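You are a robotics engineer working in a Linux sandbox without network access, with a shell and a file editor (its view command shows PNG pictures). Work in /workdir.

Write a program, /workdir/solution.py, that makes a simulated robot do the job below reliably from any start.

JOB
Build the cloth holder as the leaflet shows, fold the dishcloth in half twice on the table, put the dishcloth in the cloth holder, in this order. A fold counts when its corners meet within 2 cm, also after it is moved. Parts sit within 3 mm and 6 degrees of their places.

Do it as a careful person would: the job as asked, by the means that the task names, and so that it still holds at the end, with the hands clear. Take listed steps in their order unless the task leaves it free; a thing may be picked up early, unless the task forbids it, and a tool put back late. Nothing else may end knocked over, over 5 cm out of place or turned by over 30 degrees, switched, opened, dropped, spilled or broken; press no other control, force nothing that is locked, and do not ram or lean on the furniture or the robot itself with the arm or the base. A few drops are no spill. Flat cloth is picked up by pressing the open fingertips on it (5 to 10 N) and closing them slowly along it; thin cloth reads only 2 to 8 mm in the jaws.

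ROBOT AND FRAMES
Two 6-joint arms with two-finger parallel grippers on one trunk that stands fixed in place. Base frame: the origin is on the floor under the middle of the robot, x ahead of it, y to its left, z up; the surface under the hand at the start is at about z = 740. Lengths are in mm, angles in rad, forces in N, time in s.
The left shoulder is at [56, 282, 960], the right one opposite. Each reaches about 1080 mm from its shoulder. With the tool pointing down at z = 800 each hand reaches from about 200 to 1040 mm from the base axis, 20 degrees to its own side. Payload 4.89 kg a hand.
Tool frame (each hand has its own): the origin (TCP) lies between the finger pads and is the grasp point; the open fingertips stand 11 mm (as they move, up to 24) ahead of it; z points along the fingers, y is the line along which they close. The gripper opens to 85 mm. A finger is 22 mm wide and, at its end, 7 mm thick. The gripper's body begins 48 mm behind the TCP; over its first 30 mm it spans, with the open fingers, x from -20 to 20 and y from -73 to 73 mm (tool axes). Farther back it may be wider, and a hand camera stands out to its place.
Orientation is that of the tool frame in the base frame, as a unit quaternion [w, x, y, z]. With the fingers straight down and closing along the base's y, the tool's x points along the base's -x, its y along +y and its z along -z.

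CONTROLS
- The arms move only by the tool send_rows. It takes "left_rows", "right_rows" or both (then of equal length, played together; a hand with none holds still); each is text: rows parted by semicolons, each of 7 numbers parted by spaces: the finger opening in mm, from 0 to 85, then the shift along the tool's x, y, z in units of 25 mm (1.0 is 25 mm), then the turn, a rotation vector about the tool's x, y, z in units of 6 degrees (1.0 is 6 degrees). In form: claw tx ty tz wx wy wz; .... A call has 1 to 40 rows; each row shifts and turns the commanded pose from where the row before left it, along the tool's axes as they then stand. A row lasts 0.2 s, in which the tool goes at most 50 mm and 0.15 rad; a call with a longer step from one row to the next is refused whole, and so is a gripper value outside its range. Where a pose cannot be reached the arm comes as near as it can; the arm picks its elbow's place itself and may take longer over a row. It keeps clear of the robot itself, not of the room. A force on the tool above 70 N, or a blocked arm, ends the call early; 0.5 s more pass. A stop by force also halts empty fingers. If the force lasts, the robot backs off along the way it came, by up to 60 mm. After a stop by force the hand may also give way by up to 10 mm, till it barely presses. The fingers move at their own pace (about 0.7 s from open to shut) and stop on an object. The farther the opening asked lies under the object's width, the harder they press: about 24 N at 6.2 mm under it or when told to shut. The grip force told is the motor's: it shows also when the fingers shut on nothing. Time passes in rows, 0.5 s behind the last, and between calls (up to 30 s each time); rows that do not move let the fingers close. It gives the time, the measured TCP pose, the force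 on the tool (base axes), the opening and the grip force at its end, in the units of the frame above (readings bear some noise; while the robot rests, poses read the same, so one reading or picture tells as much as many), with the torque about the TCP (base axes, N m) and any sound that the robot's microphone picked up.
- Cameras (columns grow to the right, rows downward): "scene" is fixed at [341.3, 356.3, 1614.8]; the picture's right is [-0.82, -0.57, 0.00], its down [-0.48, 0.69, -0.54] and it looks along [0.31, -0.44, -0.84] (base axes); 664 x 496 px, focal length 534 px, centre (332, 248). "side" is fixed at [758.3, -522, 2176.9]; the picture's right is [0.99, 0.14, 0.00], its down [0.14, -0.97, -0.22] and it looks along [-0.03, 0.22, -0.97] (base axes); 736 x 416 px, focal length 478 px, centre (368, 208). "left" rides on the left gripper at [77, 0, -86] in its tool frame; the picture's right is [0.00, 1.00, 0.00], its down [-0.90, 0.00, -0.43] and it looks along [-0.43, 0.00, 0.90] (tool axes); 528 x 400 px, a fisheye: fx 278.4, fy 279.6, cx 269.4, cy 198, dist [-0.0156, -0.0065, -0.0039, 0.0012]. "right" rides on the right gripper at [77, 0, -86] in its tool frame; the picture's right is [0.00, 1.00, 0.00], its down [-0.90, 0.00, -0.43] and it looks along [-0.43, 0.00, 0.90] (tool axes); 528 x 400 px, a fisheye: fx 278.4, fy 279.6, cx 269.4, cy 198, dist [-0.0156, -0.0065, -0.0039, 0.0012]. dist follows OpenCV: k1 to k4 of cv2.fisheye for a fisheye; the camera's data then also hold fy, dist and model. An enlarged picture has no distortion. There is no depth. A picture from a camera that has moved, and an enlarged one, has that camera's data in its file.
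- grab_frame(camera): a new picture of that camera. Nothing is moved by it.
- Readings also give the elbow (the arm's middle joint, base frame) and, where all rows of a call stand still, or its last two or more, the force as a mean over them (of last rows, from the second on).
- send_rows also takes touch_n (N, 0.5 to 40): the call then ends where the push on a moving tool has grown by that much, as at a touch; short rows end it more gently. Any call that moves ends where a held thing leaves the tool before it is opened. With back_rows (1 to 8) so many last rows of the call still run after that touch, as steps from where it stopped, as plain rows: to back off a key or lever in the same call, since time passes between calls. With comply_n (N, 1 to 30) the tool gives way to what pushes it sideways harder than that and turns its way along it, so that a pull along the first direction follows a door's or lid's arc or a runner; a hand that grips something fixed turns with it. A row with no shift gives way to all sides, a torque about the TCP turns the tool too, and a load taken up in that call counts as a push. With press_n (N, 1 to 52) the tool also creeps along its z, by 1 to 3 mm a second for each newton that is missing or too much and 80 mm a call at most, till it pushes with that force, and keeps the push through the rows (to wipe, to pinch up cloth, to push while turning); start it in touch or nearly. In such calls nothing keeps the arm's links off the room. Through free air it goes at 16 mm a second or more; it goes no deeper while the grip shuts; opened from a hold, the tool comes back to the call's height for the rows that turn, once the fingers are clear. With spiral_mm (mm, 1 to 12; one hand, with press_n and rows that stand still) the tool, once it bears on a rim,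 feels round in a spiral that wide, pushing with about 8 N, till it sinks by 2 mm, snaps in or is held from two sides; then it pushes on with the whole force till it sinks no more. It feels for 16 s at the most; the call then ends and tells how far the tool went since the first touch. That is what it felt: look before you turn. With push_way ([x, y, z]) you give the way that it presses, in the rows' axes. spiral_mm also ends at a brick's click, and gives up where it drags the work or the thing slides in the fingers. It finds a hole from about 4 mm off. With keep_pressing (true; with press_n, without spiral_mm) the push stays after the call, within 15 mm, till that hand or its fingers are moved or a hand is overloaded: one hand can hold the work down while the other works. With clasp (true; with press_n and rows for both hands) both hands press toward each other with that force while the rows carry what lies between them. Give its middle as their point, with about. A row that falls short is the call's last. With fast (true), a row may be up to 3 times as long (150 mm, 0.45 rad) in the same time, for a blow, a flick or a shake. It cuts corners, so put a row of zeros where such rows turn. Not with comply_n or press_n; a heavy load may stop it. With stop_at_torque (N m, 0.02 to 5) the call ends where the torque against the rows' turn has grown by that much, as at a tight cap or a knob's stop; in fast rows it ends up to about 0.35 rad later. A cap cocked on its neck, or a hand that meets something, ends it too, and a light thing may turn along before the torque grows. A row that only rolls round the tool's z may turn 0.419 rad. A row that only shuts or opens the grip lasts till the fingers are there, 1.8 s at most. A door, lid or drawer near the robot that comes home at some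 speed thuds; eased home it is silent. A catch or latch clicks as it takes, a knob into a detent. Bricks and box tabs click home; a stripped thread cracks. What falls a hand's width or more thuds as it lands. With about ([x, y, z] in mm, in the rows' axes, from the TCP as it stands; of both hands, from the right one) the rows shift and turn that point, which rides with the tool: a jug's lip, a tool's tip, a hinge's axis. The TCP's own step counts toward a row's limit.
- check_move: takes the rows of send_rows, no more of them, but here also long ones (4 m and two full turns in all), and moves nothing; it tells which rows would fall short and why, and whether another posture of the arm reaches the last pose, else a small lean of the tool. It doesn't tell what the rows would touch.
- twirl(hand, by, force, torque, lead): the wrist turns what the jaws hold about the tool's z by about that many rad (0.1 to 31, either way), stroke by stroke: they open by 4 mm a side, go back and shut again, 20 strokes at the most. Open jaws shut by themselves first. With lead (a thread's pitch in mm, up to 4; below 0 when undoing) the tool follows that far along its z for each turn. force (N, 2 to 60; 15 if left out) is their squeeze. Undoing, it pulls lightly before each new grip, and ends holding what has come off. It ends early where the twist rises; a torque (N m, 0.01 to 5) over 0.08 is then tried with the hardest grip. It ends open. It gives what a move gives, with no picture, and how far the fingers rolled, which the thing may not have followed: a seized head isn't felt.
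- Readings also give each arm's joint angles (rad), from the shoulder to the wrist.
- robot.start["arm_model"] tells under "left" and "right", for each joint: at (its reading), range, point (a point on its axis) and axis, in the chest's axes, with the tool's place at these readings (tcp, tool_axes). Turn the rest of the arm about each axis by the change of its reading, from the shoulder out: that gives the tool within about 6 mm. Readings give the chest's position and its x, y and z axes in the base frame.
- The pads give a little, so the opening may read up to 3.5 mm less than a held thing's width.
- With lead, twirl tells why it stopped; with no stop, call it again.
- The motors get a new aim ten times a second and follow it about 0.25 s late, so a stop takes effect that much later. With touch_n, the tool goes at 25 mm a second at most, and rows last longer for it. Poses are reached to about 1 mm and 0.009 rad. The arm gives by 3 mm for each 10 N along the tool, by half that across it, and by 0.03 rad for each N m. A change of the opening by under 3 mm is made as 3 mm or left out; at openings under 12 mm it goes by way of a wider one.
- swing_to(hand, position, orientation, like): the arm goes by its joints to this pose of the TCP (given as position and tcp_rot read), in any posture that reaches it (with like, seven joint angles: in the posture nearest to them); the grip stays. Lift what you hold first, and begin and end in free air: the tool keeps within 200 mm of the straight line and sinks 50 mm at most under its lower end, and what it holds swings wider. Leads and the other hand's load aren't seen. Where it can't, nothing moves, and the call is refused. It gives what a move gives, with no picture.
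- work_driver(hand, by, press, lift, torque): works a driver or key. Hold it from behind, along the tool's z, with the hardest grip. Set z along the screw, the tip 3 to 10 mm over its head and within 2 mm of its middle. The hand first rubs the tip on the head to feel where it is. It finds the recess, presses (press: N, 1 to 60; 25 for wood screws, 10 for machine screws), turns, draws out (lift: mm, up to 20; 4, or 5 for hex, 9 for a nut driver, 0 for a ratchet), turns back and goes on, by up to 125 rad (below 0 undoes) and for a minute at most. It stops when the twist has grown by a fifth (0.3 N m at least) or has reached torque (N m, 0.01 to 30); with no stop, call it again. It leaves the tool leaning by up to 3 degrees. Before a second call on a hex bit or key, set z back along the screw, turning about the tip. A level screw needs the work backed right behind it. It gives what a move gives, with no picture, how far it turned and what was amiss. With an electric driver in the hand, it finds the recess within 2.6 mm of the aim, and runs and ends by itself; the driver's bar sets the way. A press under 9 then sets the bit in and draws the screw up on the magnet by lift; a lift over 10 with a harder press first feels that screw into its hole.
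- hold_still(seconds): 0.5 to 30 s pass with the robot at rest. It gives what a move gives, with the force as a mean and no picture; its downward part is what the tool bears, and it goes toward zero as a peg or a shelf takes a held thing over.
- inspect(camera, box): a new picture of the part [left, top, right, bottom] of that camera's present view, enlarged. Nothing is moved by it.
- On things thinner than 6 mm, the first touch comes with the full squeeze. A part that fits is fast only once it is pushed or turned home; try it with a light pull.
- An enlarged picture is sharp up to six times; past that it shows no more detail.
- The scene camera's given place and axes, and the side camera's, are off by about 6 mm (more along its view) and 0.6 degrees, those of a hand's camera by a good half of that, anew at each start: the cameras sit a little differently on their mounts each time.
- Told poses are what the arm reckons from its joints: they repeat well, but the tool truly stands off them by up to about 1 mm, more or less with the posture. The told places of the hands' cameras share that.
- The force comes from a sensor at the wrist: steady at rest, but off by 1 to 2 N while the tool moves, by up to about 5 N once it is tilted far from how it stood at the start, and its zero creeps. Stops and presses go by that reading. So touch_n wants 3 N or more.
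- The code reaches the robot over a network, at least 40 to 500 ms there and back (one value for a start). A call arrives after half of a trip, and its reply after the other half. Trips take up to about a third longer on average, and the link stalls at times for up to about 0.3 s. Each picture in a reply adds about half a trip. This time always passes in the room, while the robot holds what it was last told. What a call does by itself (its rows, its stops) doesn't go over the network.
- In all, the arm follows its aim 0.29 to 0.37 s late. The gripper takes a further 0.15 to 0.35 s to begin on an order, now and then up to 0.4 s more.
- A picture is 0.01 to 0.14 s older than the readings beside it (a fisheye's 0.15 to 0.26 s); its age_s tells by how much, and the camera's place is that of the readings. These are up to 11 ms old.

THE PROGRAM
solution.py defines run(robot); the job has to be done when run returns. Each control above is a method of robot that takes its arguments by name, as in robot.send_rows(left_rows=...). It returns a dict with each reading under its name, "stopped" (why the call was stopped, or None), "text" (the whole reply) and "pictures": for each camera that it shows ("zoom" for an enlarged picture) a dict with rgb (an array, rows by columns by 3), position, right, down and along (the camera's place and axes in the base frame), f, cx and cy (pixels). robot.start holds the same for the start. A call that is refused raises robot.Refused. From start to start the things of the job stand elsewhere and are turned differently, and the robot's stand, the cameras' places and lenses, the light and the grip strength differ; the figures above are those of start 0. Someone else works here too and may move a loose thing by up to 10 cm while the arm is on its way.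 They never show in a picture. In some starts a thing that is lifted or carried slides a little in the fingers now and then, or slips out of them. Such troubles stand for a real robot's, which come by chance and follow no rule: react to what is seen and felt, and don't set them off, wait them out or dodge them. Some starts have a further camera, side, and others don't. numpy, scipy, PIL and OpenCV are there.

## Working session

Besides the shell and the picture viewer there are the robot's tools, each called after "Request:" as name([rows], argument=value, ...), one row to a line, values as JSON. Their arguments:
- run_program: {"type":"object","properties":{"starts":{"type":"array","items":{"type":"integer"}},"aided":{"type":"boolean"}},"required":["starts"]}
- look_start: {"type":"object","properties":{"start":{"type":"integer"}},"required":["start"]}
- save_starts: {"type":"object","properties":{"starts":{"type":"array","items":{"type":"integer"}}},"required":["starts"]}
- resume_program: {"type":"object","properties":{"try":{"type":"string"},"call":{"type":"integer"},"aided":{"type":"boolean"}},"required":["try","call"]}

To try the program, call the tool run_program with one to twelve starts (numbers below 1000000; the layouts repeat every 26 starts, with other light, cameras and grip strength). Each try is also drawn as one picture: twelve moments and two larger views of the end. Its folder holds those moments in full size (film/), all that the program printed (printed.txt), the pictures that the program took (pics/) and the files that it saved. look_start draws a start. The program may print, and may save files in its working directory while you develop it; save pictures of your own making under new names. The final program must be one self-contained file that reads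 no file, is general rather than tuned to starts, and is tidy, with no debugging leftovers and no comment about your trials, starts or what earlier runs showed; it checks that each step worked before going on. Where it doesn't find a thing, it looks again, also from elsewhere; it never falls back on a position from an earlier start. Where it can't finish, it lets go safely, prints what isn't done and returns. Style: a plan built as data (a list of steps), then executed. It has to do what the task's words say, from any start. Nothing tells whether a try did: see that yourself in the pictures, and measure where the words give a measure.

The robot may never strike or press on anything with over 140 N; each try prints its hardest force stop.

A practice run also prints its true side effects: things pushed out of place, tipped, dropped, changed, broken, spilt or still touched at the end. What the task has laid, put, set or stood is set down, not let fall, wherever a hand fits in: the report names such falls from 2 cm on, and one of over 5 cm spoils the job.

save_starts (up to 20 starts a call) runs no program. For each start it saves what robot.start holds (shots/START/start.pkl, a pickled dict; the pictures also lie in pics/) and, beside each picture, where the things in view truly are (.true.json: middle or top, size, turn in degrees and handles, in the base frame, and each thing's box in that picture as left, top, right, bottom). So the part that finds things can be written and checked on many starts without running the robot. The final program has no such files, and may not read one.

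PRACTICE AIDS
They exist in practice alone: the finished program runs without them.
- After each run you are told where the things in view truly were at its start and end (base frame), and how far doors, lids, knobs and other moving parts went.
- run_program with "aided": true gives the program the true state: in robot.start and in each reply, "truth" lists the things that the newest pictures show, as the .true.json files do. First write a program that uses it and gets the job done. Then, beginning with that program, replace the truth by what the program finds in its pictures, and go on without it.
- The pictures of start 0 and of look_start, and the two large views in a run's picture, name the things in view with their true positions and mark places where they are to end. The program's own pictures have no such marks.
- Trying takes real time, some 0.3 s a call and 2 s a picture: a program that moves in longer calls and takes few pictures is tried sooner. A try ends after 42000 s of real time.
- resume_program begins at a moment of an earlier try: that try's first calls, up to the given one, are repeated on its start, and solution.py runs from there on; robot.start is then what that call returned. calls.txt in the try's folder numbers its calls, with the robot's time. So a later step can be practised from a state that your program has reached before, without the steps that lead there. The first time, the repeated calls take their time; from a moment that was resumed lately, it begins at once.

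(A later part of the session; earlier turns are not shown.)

Request:
run_program(starts=[1246,1247,1248,1249,1250,1251,1252,1253,1254,1255,1257,1258])

```text
start 1246: the program ran to its end; ended at 764 s after 323 calls; force stops 0; side effects: none; picture: runs/092_start1246/film.png
truly, at the start (base frame, mm): cloth holder middle [776.0, 119.0, 754.0], turned -91.0 degrees; corner post middle [590.0, -413.0, 784.0], turned -87.0 degrees; corner post middle [650.0, -410.0, 784.0], turned -87.0 degrees; corner post middle [710.0, -407.0, 784.0], turned -87.0 degrees; corner post middle [770.0, -404.0, 784.0], turned -87.0 degrees; holder rail middle [603.0, -600.0, 757.0], turned -68.0 degrees; holder rail middle [686.0, -523.0, 757.0], turned -87.0 degrees; holder rail middle [683.0, -468.0, 757.0], turned -87.0 degrees; dishcloth middle [706.0, -181.0, 743.0], its own corners [[551.0, -22.0, 743.0], [548.0, -324.0, 745.0], [852.0, -333.0, 743.0], [854.0, -31.0, 743.0]], 100% lying open; table top [895.0, -190.0, 740.0], turned 90.0 degrees; cloth holder top [776.0, 119.0, 754.0], turned -91.0 degrees; rail board middle [684.0, -493.0, 750.0], turned -87.0 degrees
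truly, at the end (base frame, mm): cloth holder middle [712.0, 143.0, 754.0], turned -90.0 degrees; corner post middle [607.0, 246.0, 788.0], turned -87.0 degrees; corner post middle [816.0, 247.0, 788.0], turned -87.0 degrees; corner post middle [817.0, 39.0, 788.0], turned -87.0 degrees; corner post middle [609.0, 38.0, 788.0], turned -87.0 degrees; holder rail middle [816.0, 144.0, 815.0], turned -180.0 degrees; holder rail middle [713.0, 38.0, 801.0], turned -90.0 degrees; holder rail middle [711.0, 246.0, 801.0], turned -90.0 degrees; dishcloth middle [715.0, 136.0, 770.0], its own corners [[640.0, 74.0, 757.0], [638.0, 77.0, 774.0], [627.0, 79.0, 766.0], [635.0, 75.0, 762.0]], 25% lying open; table top [895.0, -190.0, 740.0], turned 90.0 degrees; cloth holder top [712.0, 143.0, 754.0], turned -90.0 degrees; rail board middle [684.0, -493.0, 750.0], turned -87.0 degrees

start 1247: the program ran to its end; ended at 798 s after 337 calls; force stops 0; side effects: none; picture: runs/092_start1247/film.png
truly, at the start (base frame, mm): cloth holder middle [747.0, 172.0, 754.0], turned -84.0 degrees; corner post middle [655.0, -355.0, 784.0], turned -90.0 degrees; corner post middle [715.0, -355.0, 784.0], turned -90.0 degrees; corner post middle [775.0, -355.0, 784.0], turned -90.0 degrees; corner post middle [835.0, -355.0, 784.0], turned -90.0 degrees; holder rail middle [745.0, -606.0, 752.0], turned 116.0 degrees; holder rail middle [745.0, -470.0, 757.0], turned -90.0 degrees; holder rail middle [745.0, -415.0, 757.0], turned -90.0 degrees; dishcloth middle [756.0, -131.0, 743.0], its own corners [[601.0, 28.0, 743.0], [598.0, -274.0, 745.0], [902.0, -283.0, 743.0], [904.0, 19.0, 743.0]], 100% lying open; table top [945.0, -140.0, 740.0], turned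 90.0 degrees; cloth holder top [747.0, 172.0, 754.0], turned -84.0 degrees; rail board middle [745.0, -440.0, 750.0], turned -90.0 degrees
truly, at the end (base frame, mm): cloth holder middle [730.0, 184.0, 754.0], turned -90.0 degrees; corner post middle [834.0, 287.0, 788.0], turned -88.0 degrees; corner post middle [626.0, 288.0, 788.0], turned -91.0 degrees; corner post middle [834.0, 79.0, 788.0], turned -90.0 degrees; corner post middle [626.0, 80.0, 788.0], turned -90.0 degrees; holder rail middle [834.0, 184.0, 815.0], turned 0.0 degrees; holder rail middle [730.0, 79.0, 801.0], turned -90.0 degrees; holder rail middle [730.0, 287.0, 801.0], turned -90.0 degrees; dishcloth middle [729.0, 175.0, 770.0], its own corners [[648.0, 121.0, 757.0], [654.0, 118.0, 774.0], [640.0, 120.0, 768.0], [642.0, 119.0, 762.0]], 26% lying open; table top [945.0, -140.0, 740.0], turned 90.0 degrees; cloth holder top [730.0, 184.0, 754.0], turned -90.0 degrees
put on the right rail: the rail was moved

start 1248: the program ran to its end; ended at 869 s after 358 calls; force stops 0; side effects: none; picture: runs/092_start1248/film.png
truly, at the start (base frame, mm): cloth holder middle [757.0, 80.0, 754.0], turned -110.0 degrees; corner post middle [640.0, -364.0, 784.0], turned -89.0 degrees; corner post middle [700.0, -363.0, 784.0], turned -89.0 degrees; corner post middle [760.0, -362.0, 784.0], turned -89.0 degrees; corner post middle [820.0, -361.0, 784.0], turned -89.0 degrees; holder rail middle [685.0, -599.0, 754.0], turned 52.0 degrees; holder rail middle [732.0, -478.0, 757.0], turned -89.0 degrees; holder rail middle [731.0, -423.0, 757.0], turned -89.0 degrees; dishcloth middle [756.0, -130.0, 748.0], its own corners [[605.0, 18.0, 783.0], [600.0, -272.0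, 745.0], [903.0, -280.0, 743.0], [896.0, 17.0, 743.0]], 99% lying open; table top [945.0, -140.0, 740.0], turned 90.0 degrees; cloth holder top [757.0, 80.0, 754.0], turned -110.0 degrees; rail board middle [731.0, -448.0, 750.0], turned -89.0 degrees
truly, at the end (base frame, mm): cloth holder middle [737.0, 186.0, 754.0], turned -88.0 degrees; corner post middle [838.0, 293.0, 788.0], turned -89.0 degrees; corner post middle [630.0, 286.0, 788.0], turned -89.0 degrees; corner post middle [845.0, 85.0, 788.0], turned -89.0 degrees; corner post middle [636.0, 79.0, 788.0], turned -88.0 degrees; holder rail middle [841.0, 189.0, 815.0], turned 2.0 degrees; holder rail middle [741.0, 82.0, 801.0], turned -88.0 degrees; holder rail middle [734.0, 290.0, 801.0], turned -88.0 degrees; dishcloth middle [736.0, 184.0, 770.0], its own corners [[656.0, 123.0, 757.0], [662.0, 121.0, 774.0], [648.0, 125.0, 767.0], [654.0, 126.0, 762.0]], 26% lying open; table top [945.0, -140.0, 740.0], turned 90.0 degrees; cloth holder top [737.0, 186.0, 754.0], turned -88.0 degrees; rail board middle [732.0, -448.0, 750.0], turned -89.0 degrees

start 1249: the program ran to its end; ended at 719 s after 328 calls; force stops 0; side effects: none; picture: runs/092_start1249/film.png
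truly, at the start (base frame, mm): cloth holder middle [753.0, 256.0, 754.0], turned -85.0 degrees; corner post middle [588.0, -252.0, 784.0], turned -92.0 degrees; corner post middle [648.0, -254.0, 784.0], turned -92.0 degrees; corner post middle [708.0, -256.0, 784.0], turned -92.0 degrees; corner post middle [768.0, -258.0, 784.0], turned -92.0 degrees; holder rail middle [672.0, -425.0, 757.0], turned -92.0 degrees; holder rail middle [674.0, -370.0, 757.0], turned -92.0 degrees; holder rail middle [676.0, -315.0, 757.0], turned -92.0 degrees; dishcloth middle [706.0, -31.0, 743.0], its own corners [[551.0, 127.0, 743.0], [548.0, -175.0, 745.0], [852.0, -183.0, 743.0], [854.0, 119.0, 743.0]], 100% lying open; table top [895.0, -40.0, 740.0], turned 90.0 degrees; cloth holder top [753.0, 256.0, 754.0], turned -85.0 degrees; rail board middle [675.0, -340.0, 750.0], turned -92.0 degrees; red t-shirt middle [795.0, 666.0, 742.0], its own corners (two of the hem, then the upper outer ends) [[628.0, 435.0, 742.0], [961.0, 435.0, 742.0], [1047.0, 781.0, 743.0], [543.0, 781.0, 743.0]], the middle of its top edge [795.0, 869.0, 742.0], 100% lying open; cloth holder leaflet middle [1005.0, -75.0, 873.0], turned -90.0 degrees
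truly, at the end (base frame, mm): cloth holder middle [733.0, 290.0, 754.0], turned -91.0 degrees; corner post middle [838.0, 393.0, 788.0], turned -94.0 degrees; corner post middle [630.0, 395.0, 788.0], turned -92.0 degrees; corner post middle [835.0, 185.0, 788.0], turned -97.0 degrees; corner post middle [628.0, 187.0, 788.0], turned -93.0 degrees; holder rail middle [837.0, 288.0, 815.0], turned 179.0 degrees; holder rail middle [731.0, 186.0, 801.0], turned -91.0 degrees; holder rail middle [734.0, 394.0, 801.0], turned -91.0 degrees; dishcloth middle [733.0, 284.0, 771.0], its own corners [[655.0, 227.0, 757.0], [660.0, 227.0, 774.0], [647.0, 228.0, 768.0], [649.0, 226.0, 763.0]], 26% lying open; table top [895.0, -40.0, 740.0], turned 90.0 degrees; cloth holder top [733.0, 290.0, 754.0], turned -91.0 degrees; red t-shirt middle [795.0, 666.0, 742.0], its own corners (two of the hem, then the upper outer ends) [[628.0, 435.0, 742.0], [961.0, 435.0, 742.0], [1047.0, 781.0, 743.0], [543.0, 781.0, 743.0]], the middle of its top edge [795.0, 869.0, 742.0], 100% lying open

start 1250: the program ran to its end; ended at 742 s after 309 calls; force stops 0; side effects: none; picture: runs/092_start1250/film.png
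truly, at the start (base frame, mm): cloth holder middle [641.0, 167.0, 754.0], turned -88.0 degrees; corner post middle [505.0, -355.0, 784.0], turned -90.0 degrees; corner post middle [565.0, -355.0, 784.0], turned -90.0 degrees; corner post middle [625.0, -355.0, 784.0], turned -90.0 degrees; corner post middle [685.0, -355.0, 784.0], turned -90.0 degrees; holder rail middle [576.0, -589.0, 747.0], turned 81.0 degrees; holder rail middle [595.0, -470.0, 757.0], turned -90.0 degrees; holder rail middle [595.0, -415.0, 757.0], turned -90.0 degrees; dishcloth middle [606.0, -131.0, 743.0], its own corners [[451.0, 27.0, 743.0], [448.0, -275.0, 745.0], [752.0, -283.0, 743.0], [754.0, 19.0, 743.0]], 100% lying open; table top [795.0, -140.0, 740.0], turned 90.0 degrees; cloth holder top [641.0, 167.0, 754.0], turned -88.0 degrees; rail board middle [595.0, -440.0, 750.0], turned -90.0 degrees
truly, at the end (base frame, mm): cloth holder middle [636.0, 183.0, 754.0], turned -92.0 degrees; corner post middle [744.0, 282.0, 788.0], turned -89.0 degrees; corner post middle [537.0, 291.0, 788.0], turned -90.0 degrees; corner post middle [735.0, 75.0, 788.0], turned -90.0 degrees; corner post middle [528.0, 83.0, 788.0], turned -90.0 degrees; holder rail middle [740.0, 178.0, 815.0], turned -2.0 degrees; holder rail middle [632.0, 79.0, 801.0], turned -92.0 degrees; holder rail middle [641.0, 287.0, 801.0], turned -93.0 degrees; dishcloth middle [640.0, 171.0, 773.0], its own corners [[564.0, 116.0, 757.0], [559.0, 122.0, 773.0], [549.0, 121.0, 763.0], [560.0, 114.0, 762.0]], 25% lying open; table top [795.0, -140.0, 740.0], turned 90.0 degrees; cloth holder top [636.0, 183.0, 754.0], turned -92.0 degrees; red t-shirt middle [695.0, 566.0, 742.0], its own corners (two of the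 hem, then the upper outer ends) [[528.0, 335.0, 742.0], [861.0, 335.0, 742.0], [947.0, 681.0, 743.0], [443.0, 681.0, 743.0]], the middle of its top edge [695.0, 769.0, 742.0], 100% lying open; rail board middle [595.0, -440.0, 750.0], turned -90.0 degrees

start 1251: the program ran to its end; ended at 628 s after 297 calls; force stops 0; side effects: none; picture: runs/092_start1251/film.png
truly, at the start (base frame, mm): cloth holder middle [562.0, 319.0, 754.0], turned -105.0 degrees; corner post middle [482.0, -218.0, 784.0], turned -88.0 degrees; corner post middle [542.0, -216.0, 784.0], turned -88.0 degrees; corner post middle [602.0, -213.0, 784.0], turned -88.0 degrees; corner post middle [661.0, -211.0, 784.0], turned -88.0 degrees; holder rail middle [578.0, -384.0, 757.0], turned -88.0 degrees; holder rail middle [576.0, -329.0, 757.0], turned -88.0 degrees; holder rail middle [570.0, -259.0, 757.0], turned 86.0 degrees; dishcloth middle [606.0, 19.0, 743.0], its own corners [[451.0, 177.0, 743.0], [448.0, -125.0, 745.0], [752.0, -133.0, 743.0], [754.0, 169.0, 743.0]], 100% lying open; table top [795.0, 10.0, 740.0], turned 90.0 degrees; cloth holder top [562.0, 319.0, 754.0], turned -105.0 degrees; rail board middle [575.0, -299.0, 750.0], turned -88.0 degrees; red t-shirt middle [695.0, 716.0, 742.0], its own corners (two of the hem, then the upper outer ends) [[528.0, 485.0, 742.0], [861.0, 485.0, 742.0], [947.0, 831.0, 743.0], [443.0, 831.0, 743.0]], the middle of its top edge [695.0, 919.0, 742.0], 100% lying open; cloth holder leaflet middle [923.0, 28.0, 873.0], turned -87.0 degrees
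truly, at the end (base frame, mm): cloth holder middle [624.0, 347.0, 754.0], turned -92.0 degrees; corner post middle [724.0, 239.0, 788.0], turned -88.0 degrees; corner post middle [732.0, 447.0, 788.0], turned -88.0 degrees; corner post middle [524.0, 455.0, 788.0], turned -88.0 degrees; corner post middle [516.0, 247.0, 788.0], turned -87.0 degrees; holder rail middle [728.0, 343.0, 815.0], turned 178.0 degrees; holder rail middle [619.0, 243.0, 801.0], turned -92.0 degrees; holder rail middle [627.0, 451.0, 801.0], turned 88.0 degrees; dishcloth middle [623.0, 343.0, 771.0], its own corners [[542.0, 293.0, 757.0], [548.0, 287.0, 774.0], [534.0, 290.0, 767.0], [535.0, 293.0, 762.0]], 26% lying open; table top [795.0, 10.0, 740.0], turned 90.0 degrees; cloth holder top [624.0, 347.0, 754.0], turned -92.0 degrees; red t-shirt middle [695.0, 716.0, 742.0], its own corners (two of the hem, then the upper outer ends) [[531.0, 486.0, 742.0], [861.0, 485.0, 742.0], [947.0, 831.0, 742.0], [443.0, 831.0, 743.0]], the middle of its top edge [695.0, 919.0, 742.0], 100% lying open

start 1252: the program ran to its end; ended at 684 s after 309 calls; force stops 0; side effects: none; picture: runs/092_start1252/film.png
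truly, at the start (base frame, mm): cloth holder middle [652.0, 245.0, 754.0], turned -92.0 degrees; corner post middle [505.0, -255.0, 784.0], turned -90.0 degrees; corner post middle [565.0, -255.0, 784.0], turned -90.0 degrees; corner post middle [625.0, -255.0, 784.0], turned -90.0 degrees; corner post middle [685.0, -255.0, 784.0], turned -90.0 degrees; holder rail middle [598.0, -509.0, 747.0], turned 73.0 degrees; holder rail middle [595.0, -370.0, 757.0], turned -90.0 degrees; holder rail middle [538.0, -298.0, 757.0], turned 91.0 degrees; dishcloth middle [606.0, -31.0, 743.0], its own corners [[451.0, 128.0, 743.0], [448.0, -174.0, 745.0], [752.0, -183.0, 743.0], [754.0, 119.0, 745.0]], 100% lying open; table top [795.0, -40.0, 740.0], turned 90.0 degrees; cloth holder top [652.0, 245.0, 754.0], turned -92.0 degrees; rail board middle [595.0, -340.0, 750.0], turned -90.0 degrees; cloth holder leaflet middle [948.0, 35.0, 873.0], turned -88.0 degrees
truly, at the end (base frame, mm): cloth holder middle [637.0, 289.0, 754.0], turned -88.0 degrees; corner post middle [529.0, 388.0, 788.0], turned -90.0 degrees; corner post middle [737.0, 397.0, 788.0], turned -89.0 degrees; corner post middle [745.0, 189.0, 788.0], turned -90.0 degrees; corner post middle [538.0, 181.0, 788.0], turned -91.0 degrees; holder rail middle [742.0, 293.0, 815.0], turned 2.0 degrees; holder rail middle [642.0, 184.0, 801.0], turned -88.0 degrees; holder rail middle [633.0, 392.0, 801.0], turned 92.0 degrees; dishcloth middle [636.0, 284.0, 771.0], its own corners [[560.0, 227.0, 757.0], [565.0, 224.0, 774.0], [552.0, 224.0, 767.0], [553.0, 224.0, 762.0]], 25% lying open; table top [795.0, -40.0, 740.0], turned 90.0 degrees; cloth holder top [637.0, 289.0, 754.0], turned -88.0 degrees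; red t-shirt middle [695.0, 667.0, 742.0], its own corners (two of the hem, then the upper outer ends) [[528.0, 435.0, 742.0], [861.0, 435.0, 742.0], [947.0, 781.0, 743.0], [442.0, 781.0, 743.0]], the middle of its top edge [695.0, 869.0, 742.0], 100% lying open; rail board middle [595.0, -340.0, 750.0], turned -90.0 degrees

start 1253: the program ran to its end; ended at 956 s after 413 calls; force stops 0; side effects: none; picture: runs/092_start1253/film.png
truly, at the start (base frame, mm): cloth holder middle [629.0, 216.0, 754.0], turned -74.0 degrees; corner post middle [555.0, -305.0, 784.0], turned -90.0 degrees; corner post middle [615.0, -305.0, 784.0], turned -90.0 degrees; corner post middle [675.0, -305.0, 784.0], turned -90.0 degrees; corner post middle [735.0, -305.0, 784.0], turned -90.0 degrees; holder rail middle [588.0, -518.0, 755.0], turned 59.0 degrees; holder rail middle [645.0, -420.0, 757.0], turned -90.0 degrees; holder rail middle [645.0, -365.0, 757.0], turned -90.0 degrees; dishcloth middle [655.0, -81.0, 743.0], its own corners [[497.0, 74.0, 743.0], [499.0, -225.0, 745.0], [802.0, -232.0, 743.0], [800.0, 70.0, 743.0]], 100% lying open; table top [845.0, -90.0, 740.0], turned 90.0 degrees; cloth holder top [629.0, 216.0, 754.0], turned -74.0 degrees; rail board middle [645.0, -390.0, 750.0], turned -90.0 degrees
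truly, at the end (base frame, mm): cloth holder middle [678.0, 238.0, 754.0], turned -90.0 degrees; corner post middle [781.0, 343.0, 788.0], turned -30.0 degrees; corner post middle [573.0, 341.0, 788.0], turned -89.0 degrees; corner post middle [782.0, 135.0, 788.0], turned -88.0 degrees; corner post middle [574.0, 134.0, 788.0], turned -91.0 degrees; holder rail middle [782.0, 239.0, 815.0], turned 0.0 degrees; holder rail middle [678.0, 134.0, 801.0], turned -90.0 degrees; holder rail middle [677.0, 342.0, 801.0], turned -90.0 degrees; dishcloth middle [676.0, 234.0, 770.0], its own corners [[599.0, 177.0, 757.0], [603.0, 174.0, 774.0], [590.0, 174.0, 768.0], [593.0, 175.0, 762.0]], 26% lying open; table top [845.0, -90.0, 740.0], turned 90.0 degrees; cloth holder top [678.0, 238.0, 754.0], turned -90.0 degrees; red t-shirt middle [745.0, 616.0, 742.0], its own corners (two of the hem, then the upper outer ends) [[578.0, 385.0, 742.0], [911.0, 385.0, 742.0], [997.0, 731.0, 743.0], [493.0, 731.0, 743.0]], the middle of its top edge [745.0, 819.0, 742.0], 100% lying open; rail board middle [645.0, -390.0, 750.0], turned -90.0 degrees
set the back left post: a move was stopped in row 8 (left hand): the held thing left the tool; the commanded pose is now the measured one

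start 1254: the program ran to its end; ended at 820 s after 361 calls; force stops 0; side effects: none; picture: runs/092_start1254/film.png
truly, at the start (base frame, mm): cloth holder middle [657.0, 115.0, 754.0], turned -79.0 degrees; corner post middle [530.0, -303.0, 784.0], turned -91.0 degrees; corner post middle [590.0, -304.0, 784.0], turned -91.0 degrees; corner post middle [650.0, -305.0, 784.0], turned -91.0 degrees; corner post middle [710.0, -306.0, 784.0], turned -91.0 degrees; holder rail middle [559.0, -481.0, 757.0], turned 84.0 degrees; holder rail middle [618.0, -420.0, 757.0], turned -91.0 degrees; holder rail middle [619.0, -365.0, 757.0], turned -91.0 degrees; dishcloth middle [656.0, -79.0, 749.0], its own corners [[505.0, 72.0, 743.0], [498.0, -219.0, 745.0], [801.0, -230.0, 743.0], [803.0, 63.0, 770.0]], 100% lying open; table top [845.0, -90.0, 740.0], turned 90.0 degrees; cloth holder top [657.0, 115.0, 754.0], turned -79.0 degrees; rail board middle [619.0, -390.0, 750.0], turned -91.0 degrees
truly, at the end (base frame, mm): cloth holder middle [673.0, 237.0, 754.0], turned -92.0 degrees; corner post middle [573.0, 344.0, 788.0], turned -101.0 degrees; corner post middle [781.0, 336.0, 788.0], turned -103.0 degrees; corner post middle [772.0, 129.0, 788.0], turned -91.0 degrees; corner post middle [565.0, 137.0, 788.0], turned -91.0 degrees; holder rail middle [776.0, 232.0, 815.0], turned -2.0 degrees; holder rail middle [669.0, 132.0, 801.0], turned -92.0 degrees; holder rail middle [677.0, 340.0, 801.0], turned -92.0 degrees; dishcloth middle [676.0, 229.0, 770.0], its own corners [[598.0, 173.0, 757.0], [600.0, 175.0, 774.0], [588.0, 174.0, 767.0], [593.0, 171.0, 762.0]], 26% lying open; table top [845.0, -90.0, 740.0], turned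 90.0 degrees; cloth holder top [673.0, 237.0, 754.0], turned -92.0 degrees; red t-shirt middle [745.0, 617.0, 742.0], its own corners (two of the hem, then the upper outer ends) [[578.0, 385.0, 742.0], [911.0, 385.0, 742.0], [997.0, 731.0, 743.0], [492.0, 731.0, 743.0]], the middle of its top edge [745.0, 819.0, 742.0], 100% lying open; rail board middle [619.0, -390.0, 750.0], turned -91.0 degrees
put on the left rail: a move was stopped in row 14 (left hand): the held thing left the tool; the commanded pose is now the measured one

start 1255: the program ran to its end; ended at 877 s after 347 calls; force stops 0; side effects: none; picture: runs/092_start1255/film.png
truly, at the start (base frame, mm): cloth holder middle [769.0, 314.0, 755.0], turned -68.0 degrees; corner post middle [663.0, -203.0, 784.0], turned -93.0 degrees; corner post middle [723.0, -206.0, 784.0], turned -93.0 degrees; corner post middle [783.0, -209.0, 784.0], turned -93.0 degrees; corner post middle [843.0, -211.0, 784.0], turned -93.0 degrees; holder rail middle [720.0, -462.0, 753.0], turned -152.0 degrees; holder rail middle [747.0, -322.0, 757.0], turned -93.0 degrees; holder rail middle [731.0, -247.0, 757.0], turned -98.0 degrees; dishcloth middle [755.0, 19.0, 743.0], its own corners [[601.0, 178.0, 743.0], [598.0, -124.0, 745.0], [902.0, -133.0, 743.0], [902.0, 170.0, 743.0]], 100% lying open; table top [945.0, 10.0, 740.0], turned 90.0 degrees; cloth holder top [769.0, 314.0, 755.0], turned -68.0 degrees; rail board middle [749.0, -292.0, 750.0], turned -93.0 degrees
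truly, at the end (base frame, mm): cloth holder middle [723.0, 337.0, 754.0], turned -88.0 degrees; corner post middle [824.0, 444.0, 788.0], turned -92.0 degrees; corner post middle [616.0, 438.0, 788.0], turned -94.0 degrees; corner post middle [830.0, 237.0, 788.0], turned -94.0 degrees; corner post middle [622.0, 230.0, 788.0], turned -93.0 degrees; holder rail middle [827.0, 341.0, 815.0], turned -178.0 degrees; holder rail middle [726.0, 234.0, 801.0], turned -88.0 degrees; holder rail middle [720.0, 442.0, 801.0], turned -88.0 degrees; dishcloth middle [726.0, 323.0, 770.0], its own corners [[656.0, 256.0, 757.0], [648.0, 273.0, 775.0], [640.0, 260.0, 762.0], [651.0, 254.0, 763.0]], 27% lying open; table top [945.0, 10.0, 740.0], turned 90.0 degrees; cloth holder top [723.0, 337.0, 754.0], turned -88.0 degrees

start 1257: the program ran to its end; ended at 896 s after 410 calls; force stops 0; side effects: none; picture: runs/092_start1257/film.png
truly, at the start (base frame, mm): cloth holder middle [759.0, 161.0, 754.0], turned -79.0 degrees; corner post middle [655.0, -355.0, 784.0], turned -90.0 degrees; corner post middle [715.0, -355.0, 784.0], turned -90.0 degrees; corner post middle [775.0, -355.0, 784.0], turned -90.0 degrees; corner post middle [835.0, -355.0, 784.0], turned -90.0 degrees; holder rail middle [742.0, -558.0, 757.0], turned -113.0 degrees; holder rail middle [745.0, -470.0, 757.0], turned -90.0 degrees; holder rail middle [668.0, -405.0, 757.0], turned 89.0 degrees; dishcloth middle [756.0, -131.0, 743.0], its own corners [[601.0, 27.0, 743.0], [598.0, -275.0, 745.0], [902.0, -283.0, 743.0], [904.0, 19.0, 743.0]], 100% lying open; table top [945.0, -140.0, 740.0], turned 90.0 degrees; cloth holder top [759.0, 161.0, 754.0], turned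 -79.0 degrees; rail board middle [745.0, -440.0, 750.0], turned -90.0 degrees
truly, at the end (base frame, mm): cloth holder middle [731.0, 180.0, 754.0], turned -88.0 degrees; corner post middle [832.0, 287.0, 788.0], turned -91.0 degrees; corner post middle [624.0, 281.0, 788.0], turned -90.0 degrees; corner post middle [839.0, 79.0, 788.0], turned 177.0 degrees; corner post middle [630.0, 73.0, 788.0], turned -90.0 degrees; holder rail middle [835.0, 183.0, 815.0], turned -178.0 degrees; holder rail middle [734.0, 76.0, 801.0], turned -88.0 degrees; holder rail middle [728.0, 284.0, 801.0], turned 92.0 degrees; dishcloth middle [730.0, 177.0, 770.0], its own corners [[655.0, 117.0, 757.0], [660.0, 113.0, 774.0], [644.0, 115.0, 767.0], [652.0, 114.0, 762.0]], 26% lying open; table top [945.0, -140.0, 740.0], turned 90.0 degrees; cloth holder top [731.0, 180.0, 754.0], turned -88.0 degrees
set the back right post: a move was stopped in row 11 (left hand): the held thing left the tool; the commanded pose is now the measured one
put on the right rail: the rail was moved

start 1258: the program ran to its end; ended at 814 s after 338 calls; force stops 0; side effects: none; picture: runs/092_start1258/film.png
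truly, at the start (base frame, mm): cloth holder middle [764.0, 144.0, 754.0], turned -65.0 degrees; corner post middle [655.0, -305.0, 784.0], turned -90.0 degrees; corner post middle [715.0, -305.0, 784.0], turned -90.0 degrees; corner post middle [775.0, -305.0, 784.0], turned -90.0 degrees; corner post middle [835.0, -305.0, 784.0], turned -90.0 degrees; holder rail middle [739.0, -534.0, 753.0], turned -113.0 degrees; holder rail middle [745.0, -420.0, 757.0], turned -90.0 degrees; holder rail middle [745.0, -365.0, 757.0], turned -90.0 degrees; dishcloth middle [756.0, -80.0, 747.0], its own corners [[611.0, 78.0, 743.0], [598.0, -221.0, 745.0], [901.0, -231.0, 743.0], [902.0, 69.0, 753.0]], 100% lying open; table top [945.0, -90.0, 740.0], turned 90.0 degrees; cloth holder top [764.0, 144.0, 754.0], turned -65.0 degrees; rail board middle [745.0, -390.0, 750.0], turned -90.0 degrees
truly, at the end (base frame, mm): cloth holder middle [753.0, 238.0, 754.0], turned -87.0 degrees; corner post middle [852.0, 347.0, 788.0], turned -89.0 degrees; corner post middle [644.0, 337.0, 788.0], turned -91.0 degrees; corner post middle [861.0, 139.0, 788.0], turned -90.0 degrees; corner post middle [654.0, 129.0, 788.0], turned -90.0 degrees; holder rail middle [856.0, 243.0, 815.0], turned -178.0 degrees; holder rail middle [757.0, 134.0, 801.0], turned -87.0 degrees; holder rail middle [748.0, 342.0, 801.0], turned -87.0 degrees; dishcloth middle [754.0, 230.0, 771.0], its own corners [[675.0, 171.0, 757.0], [681.0, 168.0, 774.0], [669.0, 168.0, 768.0], [673.0, 170.0, 763.0]], 25% lying open; table top [945.0, -90.0, 740.0], turned 90.0 degrees; cloth holder top [753.0, 238.0, 754.0], turned -87.0 degrees
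```

```bash
cd /workdir && wc -l solution.py && cmp solution.py dev/solution_091.py && echo same_as_tested && python -c "import ast;ast.parse(open('solution.py').read());print('parses')" && grep -nE "open\(|pickle|truth|imwrite|\.save\(|DEBUG|debug|start [0-9]|trial" solution.py; ls runs | tail -26; ls runs/092_start1255; cat runs/092_start1255/printed.txt | tail -30
```

```text
1558 solution.py
same_as_tested
parses
089_start1233
090_start1228
091_start1234
091_start1235
091_start1236
091_start1237
091_start1238
091_start1239
091_start1240
091_start1241
091_start1242
091_start1243
091_start1244
091_start1245
092_start1246
092_start1247
092_start1248
092_start1249
092_start1250
092_start1251
092_start1252
092_start1253
092_start1254
092_start1255
092_start1257
092_start1258
calls.txt
film
film.png
pics
printed.txt
solution.py
```

View /workdir/runs/092_start1255/film.png

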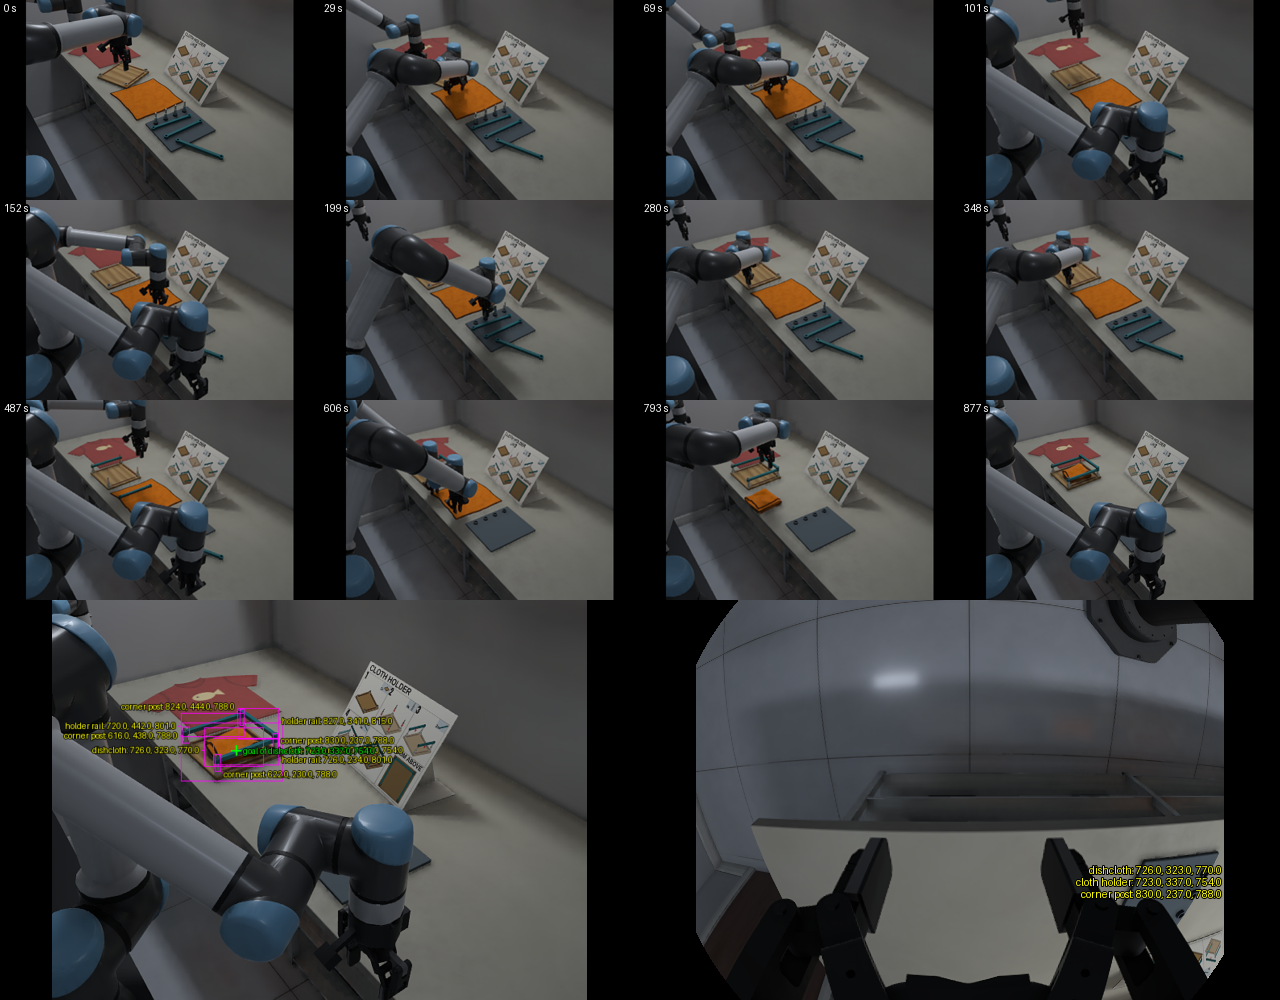

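```bash
cd /workdir && ls runs/092_start1255/film | head -30; ls runs/092_start1255/pics | tail -12; tail -3 runs/092_start1255/calls.txt | cut -c1-300; grep -rl "corners" runs/09[12]_* 2>/dev/null | grep -v solution.py | head; ls dev; cat dev/cl.py | head -50
```

```text
00_0s.png
01_29s.png
02_69s.png
03_101s.png
04_152s.png
05_199s.png
06_280s.png
07_348s.png
08_487s.png
09_606s.png
10_793s.png
11_877s.png
367_zoom.json
367_zoom.png
371_zoom.json
371_zoom.png
374_zoom.json
374_zoom.png
381_zoom.json
381_zoom.png
385_zoom.json
385_zoom.png
396_zoom.json
396_zoom.png
345 872.0 s send_rows
346 872.4 s inspect
347 876.7 s send_rows
bl.py
c_bench_rock.bak
cal.pkl
cl.py
colstat.py
drop.py
e1.py
e10.py
e11.py
e12.py
e13.py
e14.py
e15.py
e16.py
e2.py
e3.py
e4.py
e5.py
e6.py
e7.py
e8.py
e9.py
ed.py
empty.py
exp_mid.py
f10.py
f11.py
f12.py
f13.py
f14.py
f15.py
f16.py
f2.py
f3.py
f4.py
f5.py
f6.py
f7.py
f8.py
f9.py
fallen.py
fast.py
fs.py
geo.py
hk.py
hook.py
lay.py
lg.py
mg.py
mk.sh
nobuild.py
nocloth.py
rdrop.py
res.py
resume.py
rg.py
rl.py
rm.py
room.py
rs.py
rtip.py
sheet.py
shim.py
show.py
sm.py
solution_080.py
solution_091.py
sr.py
src
src_057
src_067
src_072
src_076
src_077
src_080
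src_091
src_pinch2
src_sideD
t1.py
t10.py
t2.py
t20.py
t3.py
t4.py
t5.py
t6.py
t7.py
t8.py
t9.py
tap.py
tile.py
truths.py
v.py
x14.py
xc.py
xd.py
xe.py
xf.py
xlib.py
xp.py
from lg import *
def own(e):
    t=true(e,'dishcloth'); return np.array(t[0]['own_corners']) if t else None
def fmt(C): return ' '.join('(%d,%d,%d)'%tuple(c-(0,0,740)) for c in np.round(C))
if __name__=='__main__':
  for run in sys.argv[1:]:
    L=load(run); print('==',run); last=None; C=None
    for e in L:
        if e['name']=='note':
            if e['tag']=='cloth' and e['data']['corners'] is not None and on: print('     seen',fmt(e['data']['corners']))
            continue
        on=e['tag'].startswith(('fold','lay','end','turn')); r=e['reply']; C=own(e)
        if not on: last=C; continue
        hs=[h for h in('left','right') if h+'_rows' in e['args']]
        if C is not None and (last is None or np.abs(C-last).max()>1.5) or (r.get('stopped') and 'as much' not in r['stopped']):
            print(e['n'],' '.join('%s(%d,%d,%d)w%.1f'%(h[0],*(np.array(r[h+'_position'])-(0,0,740)),r[h+'_width']) for h in hs),'|',fmt(C) if C is not None else '',r.get('stopped') if 'as much' not in (r.get('stopped') or 'as much') else '')
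            last=C
```

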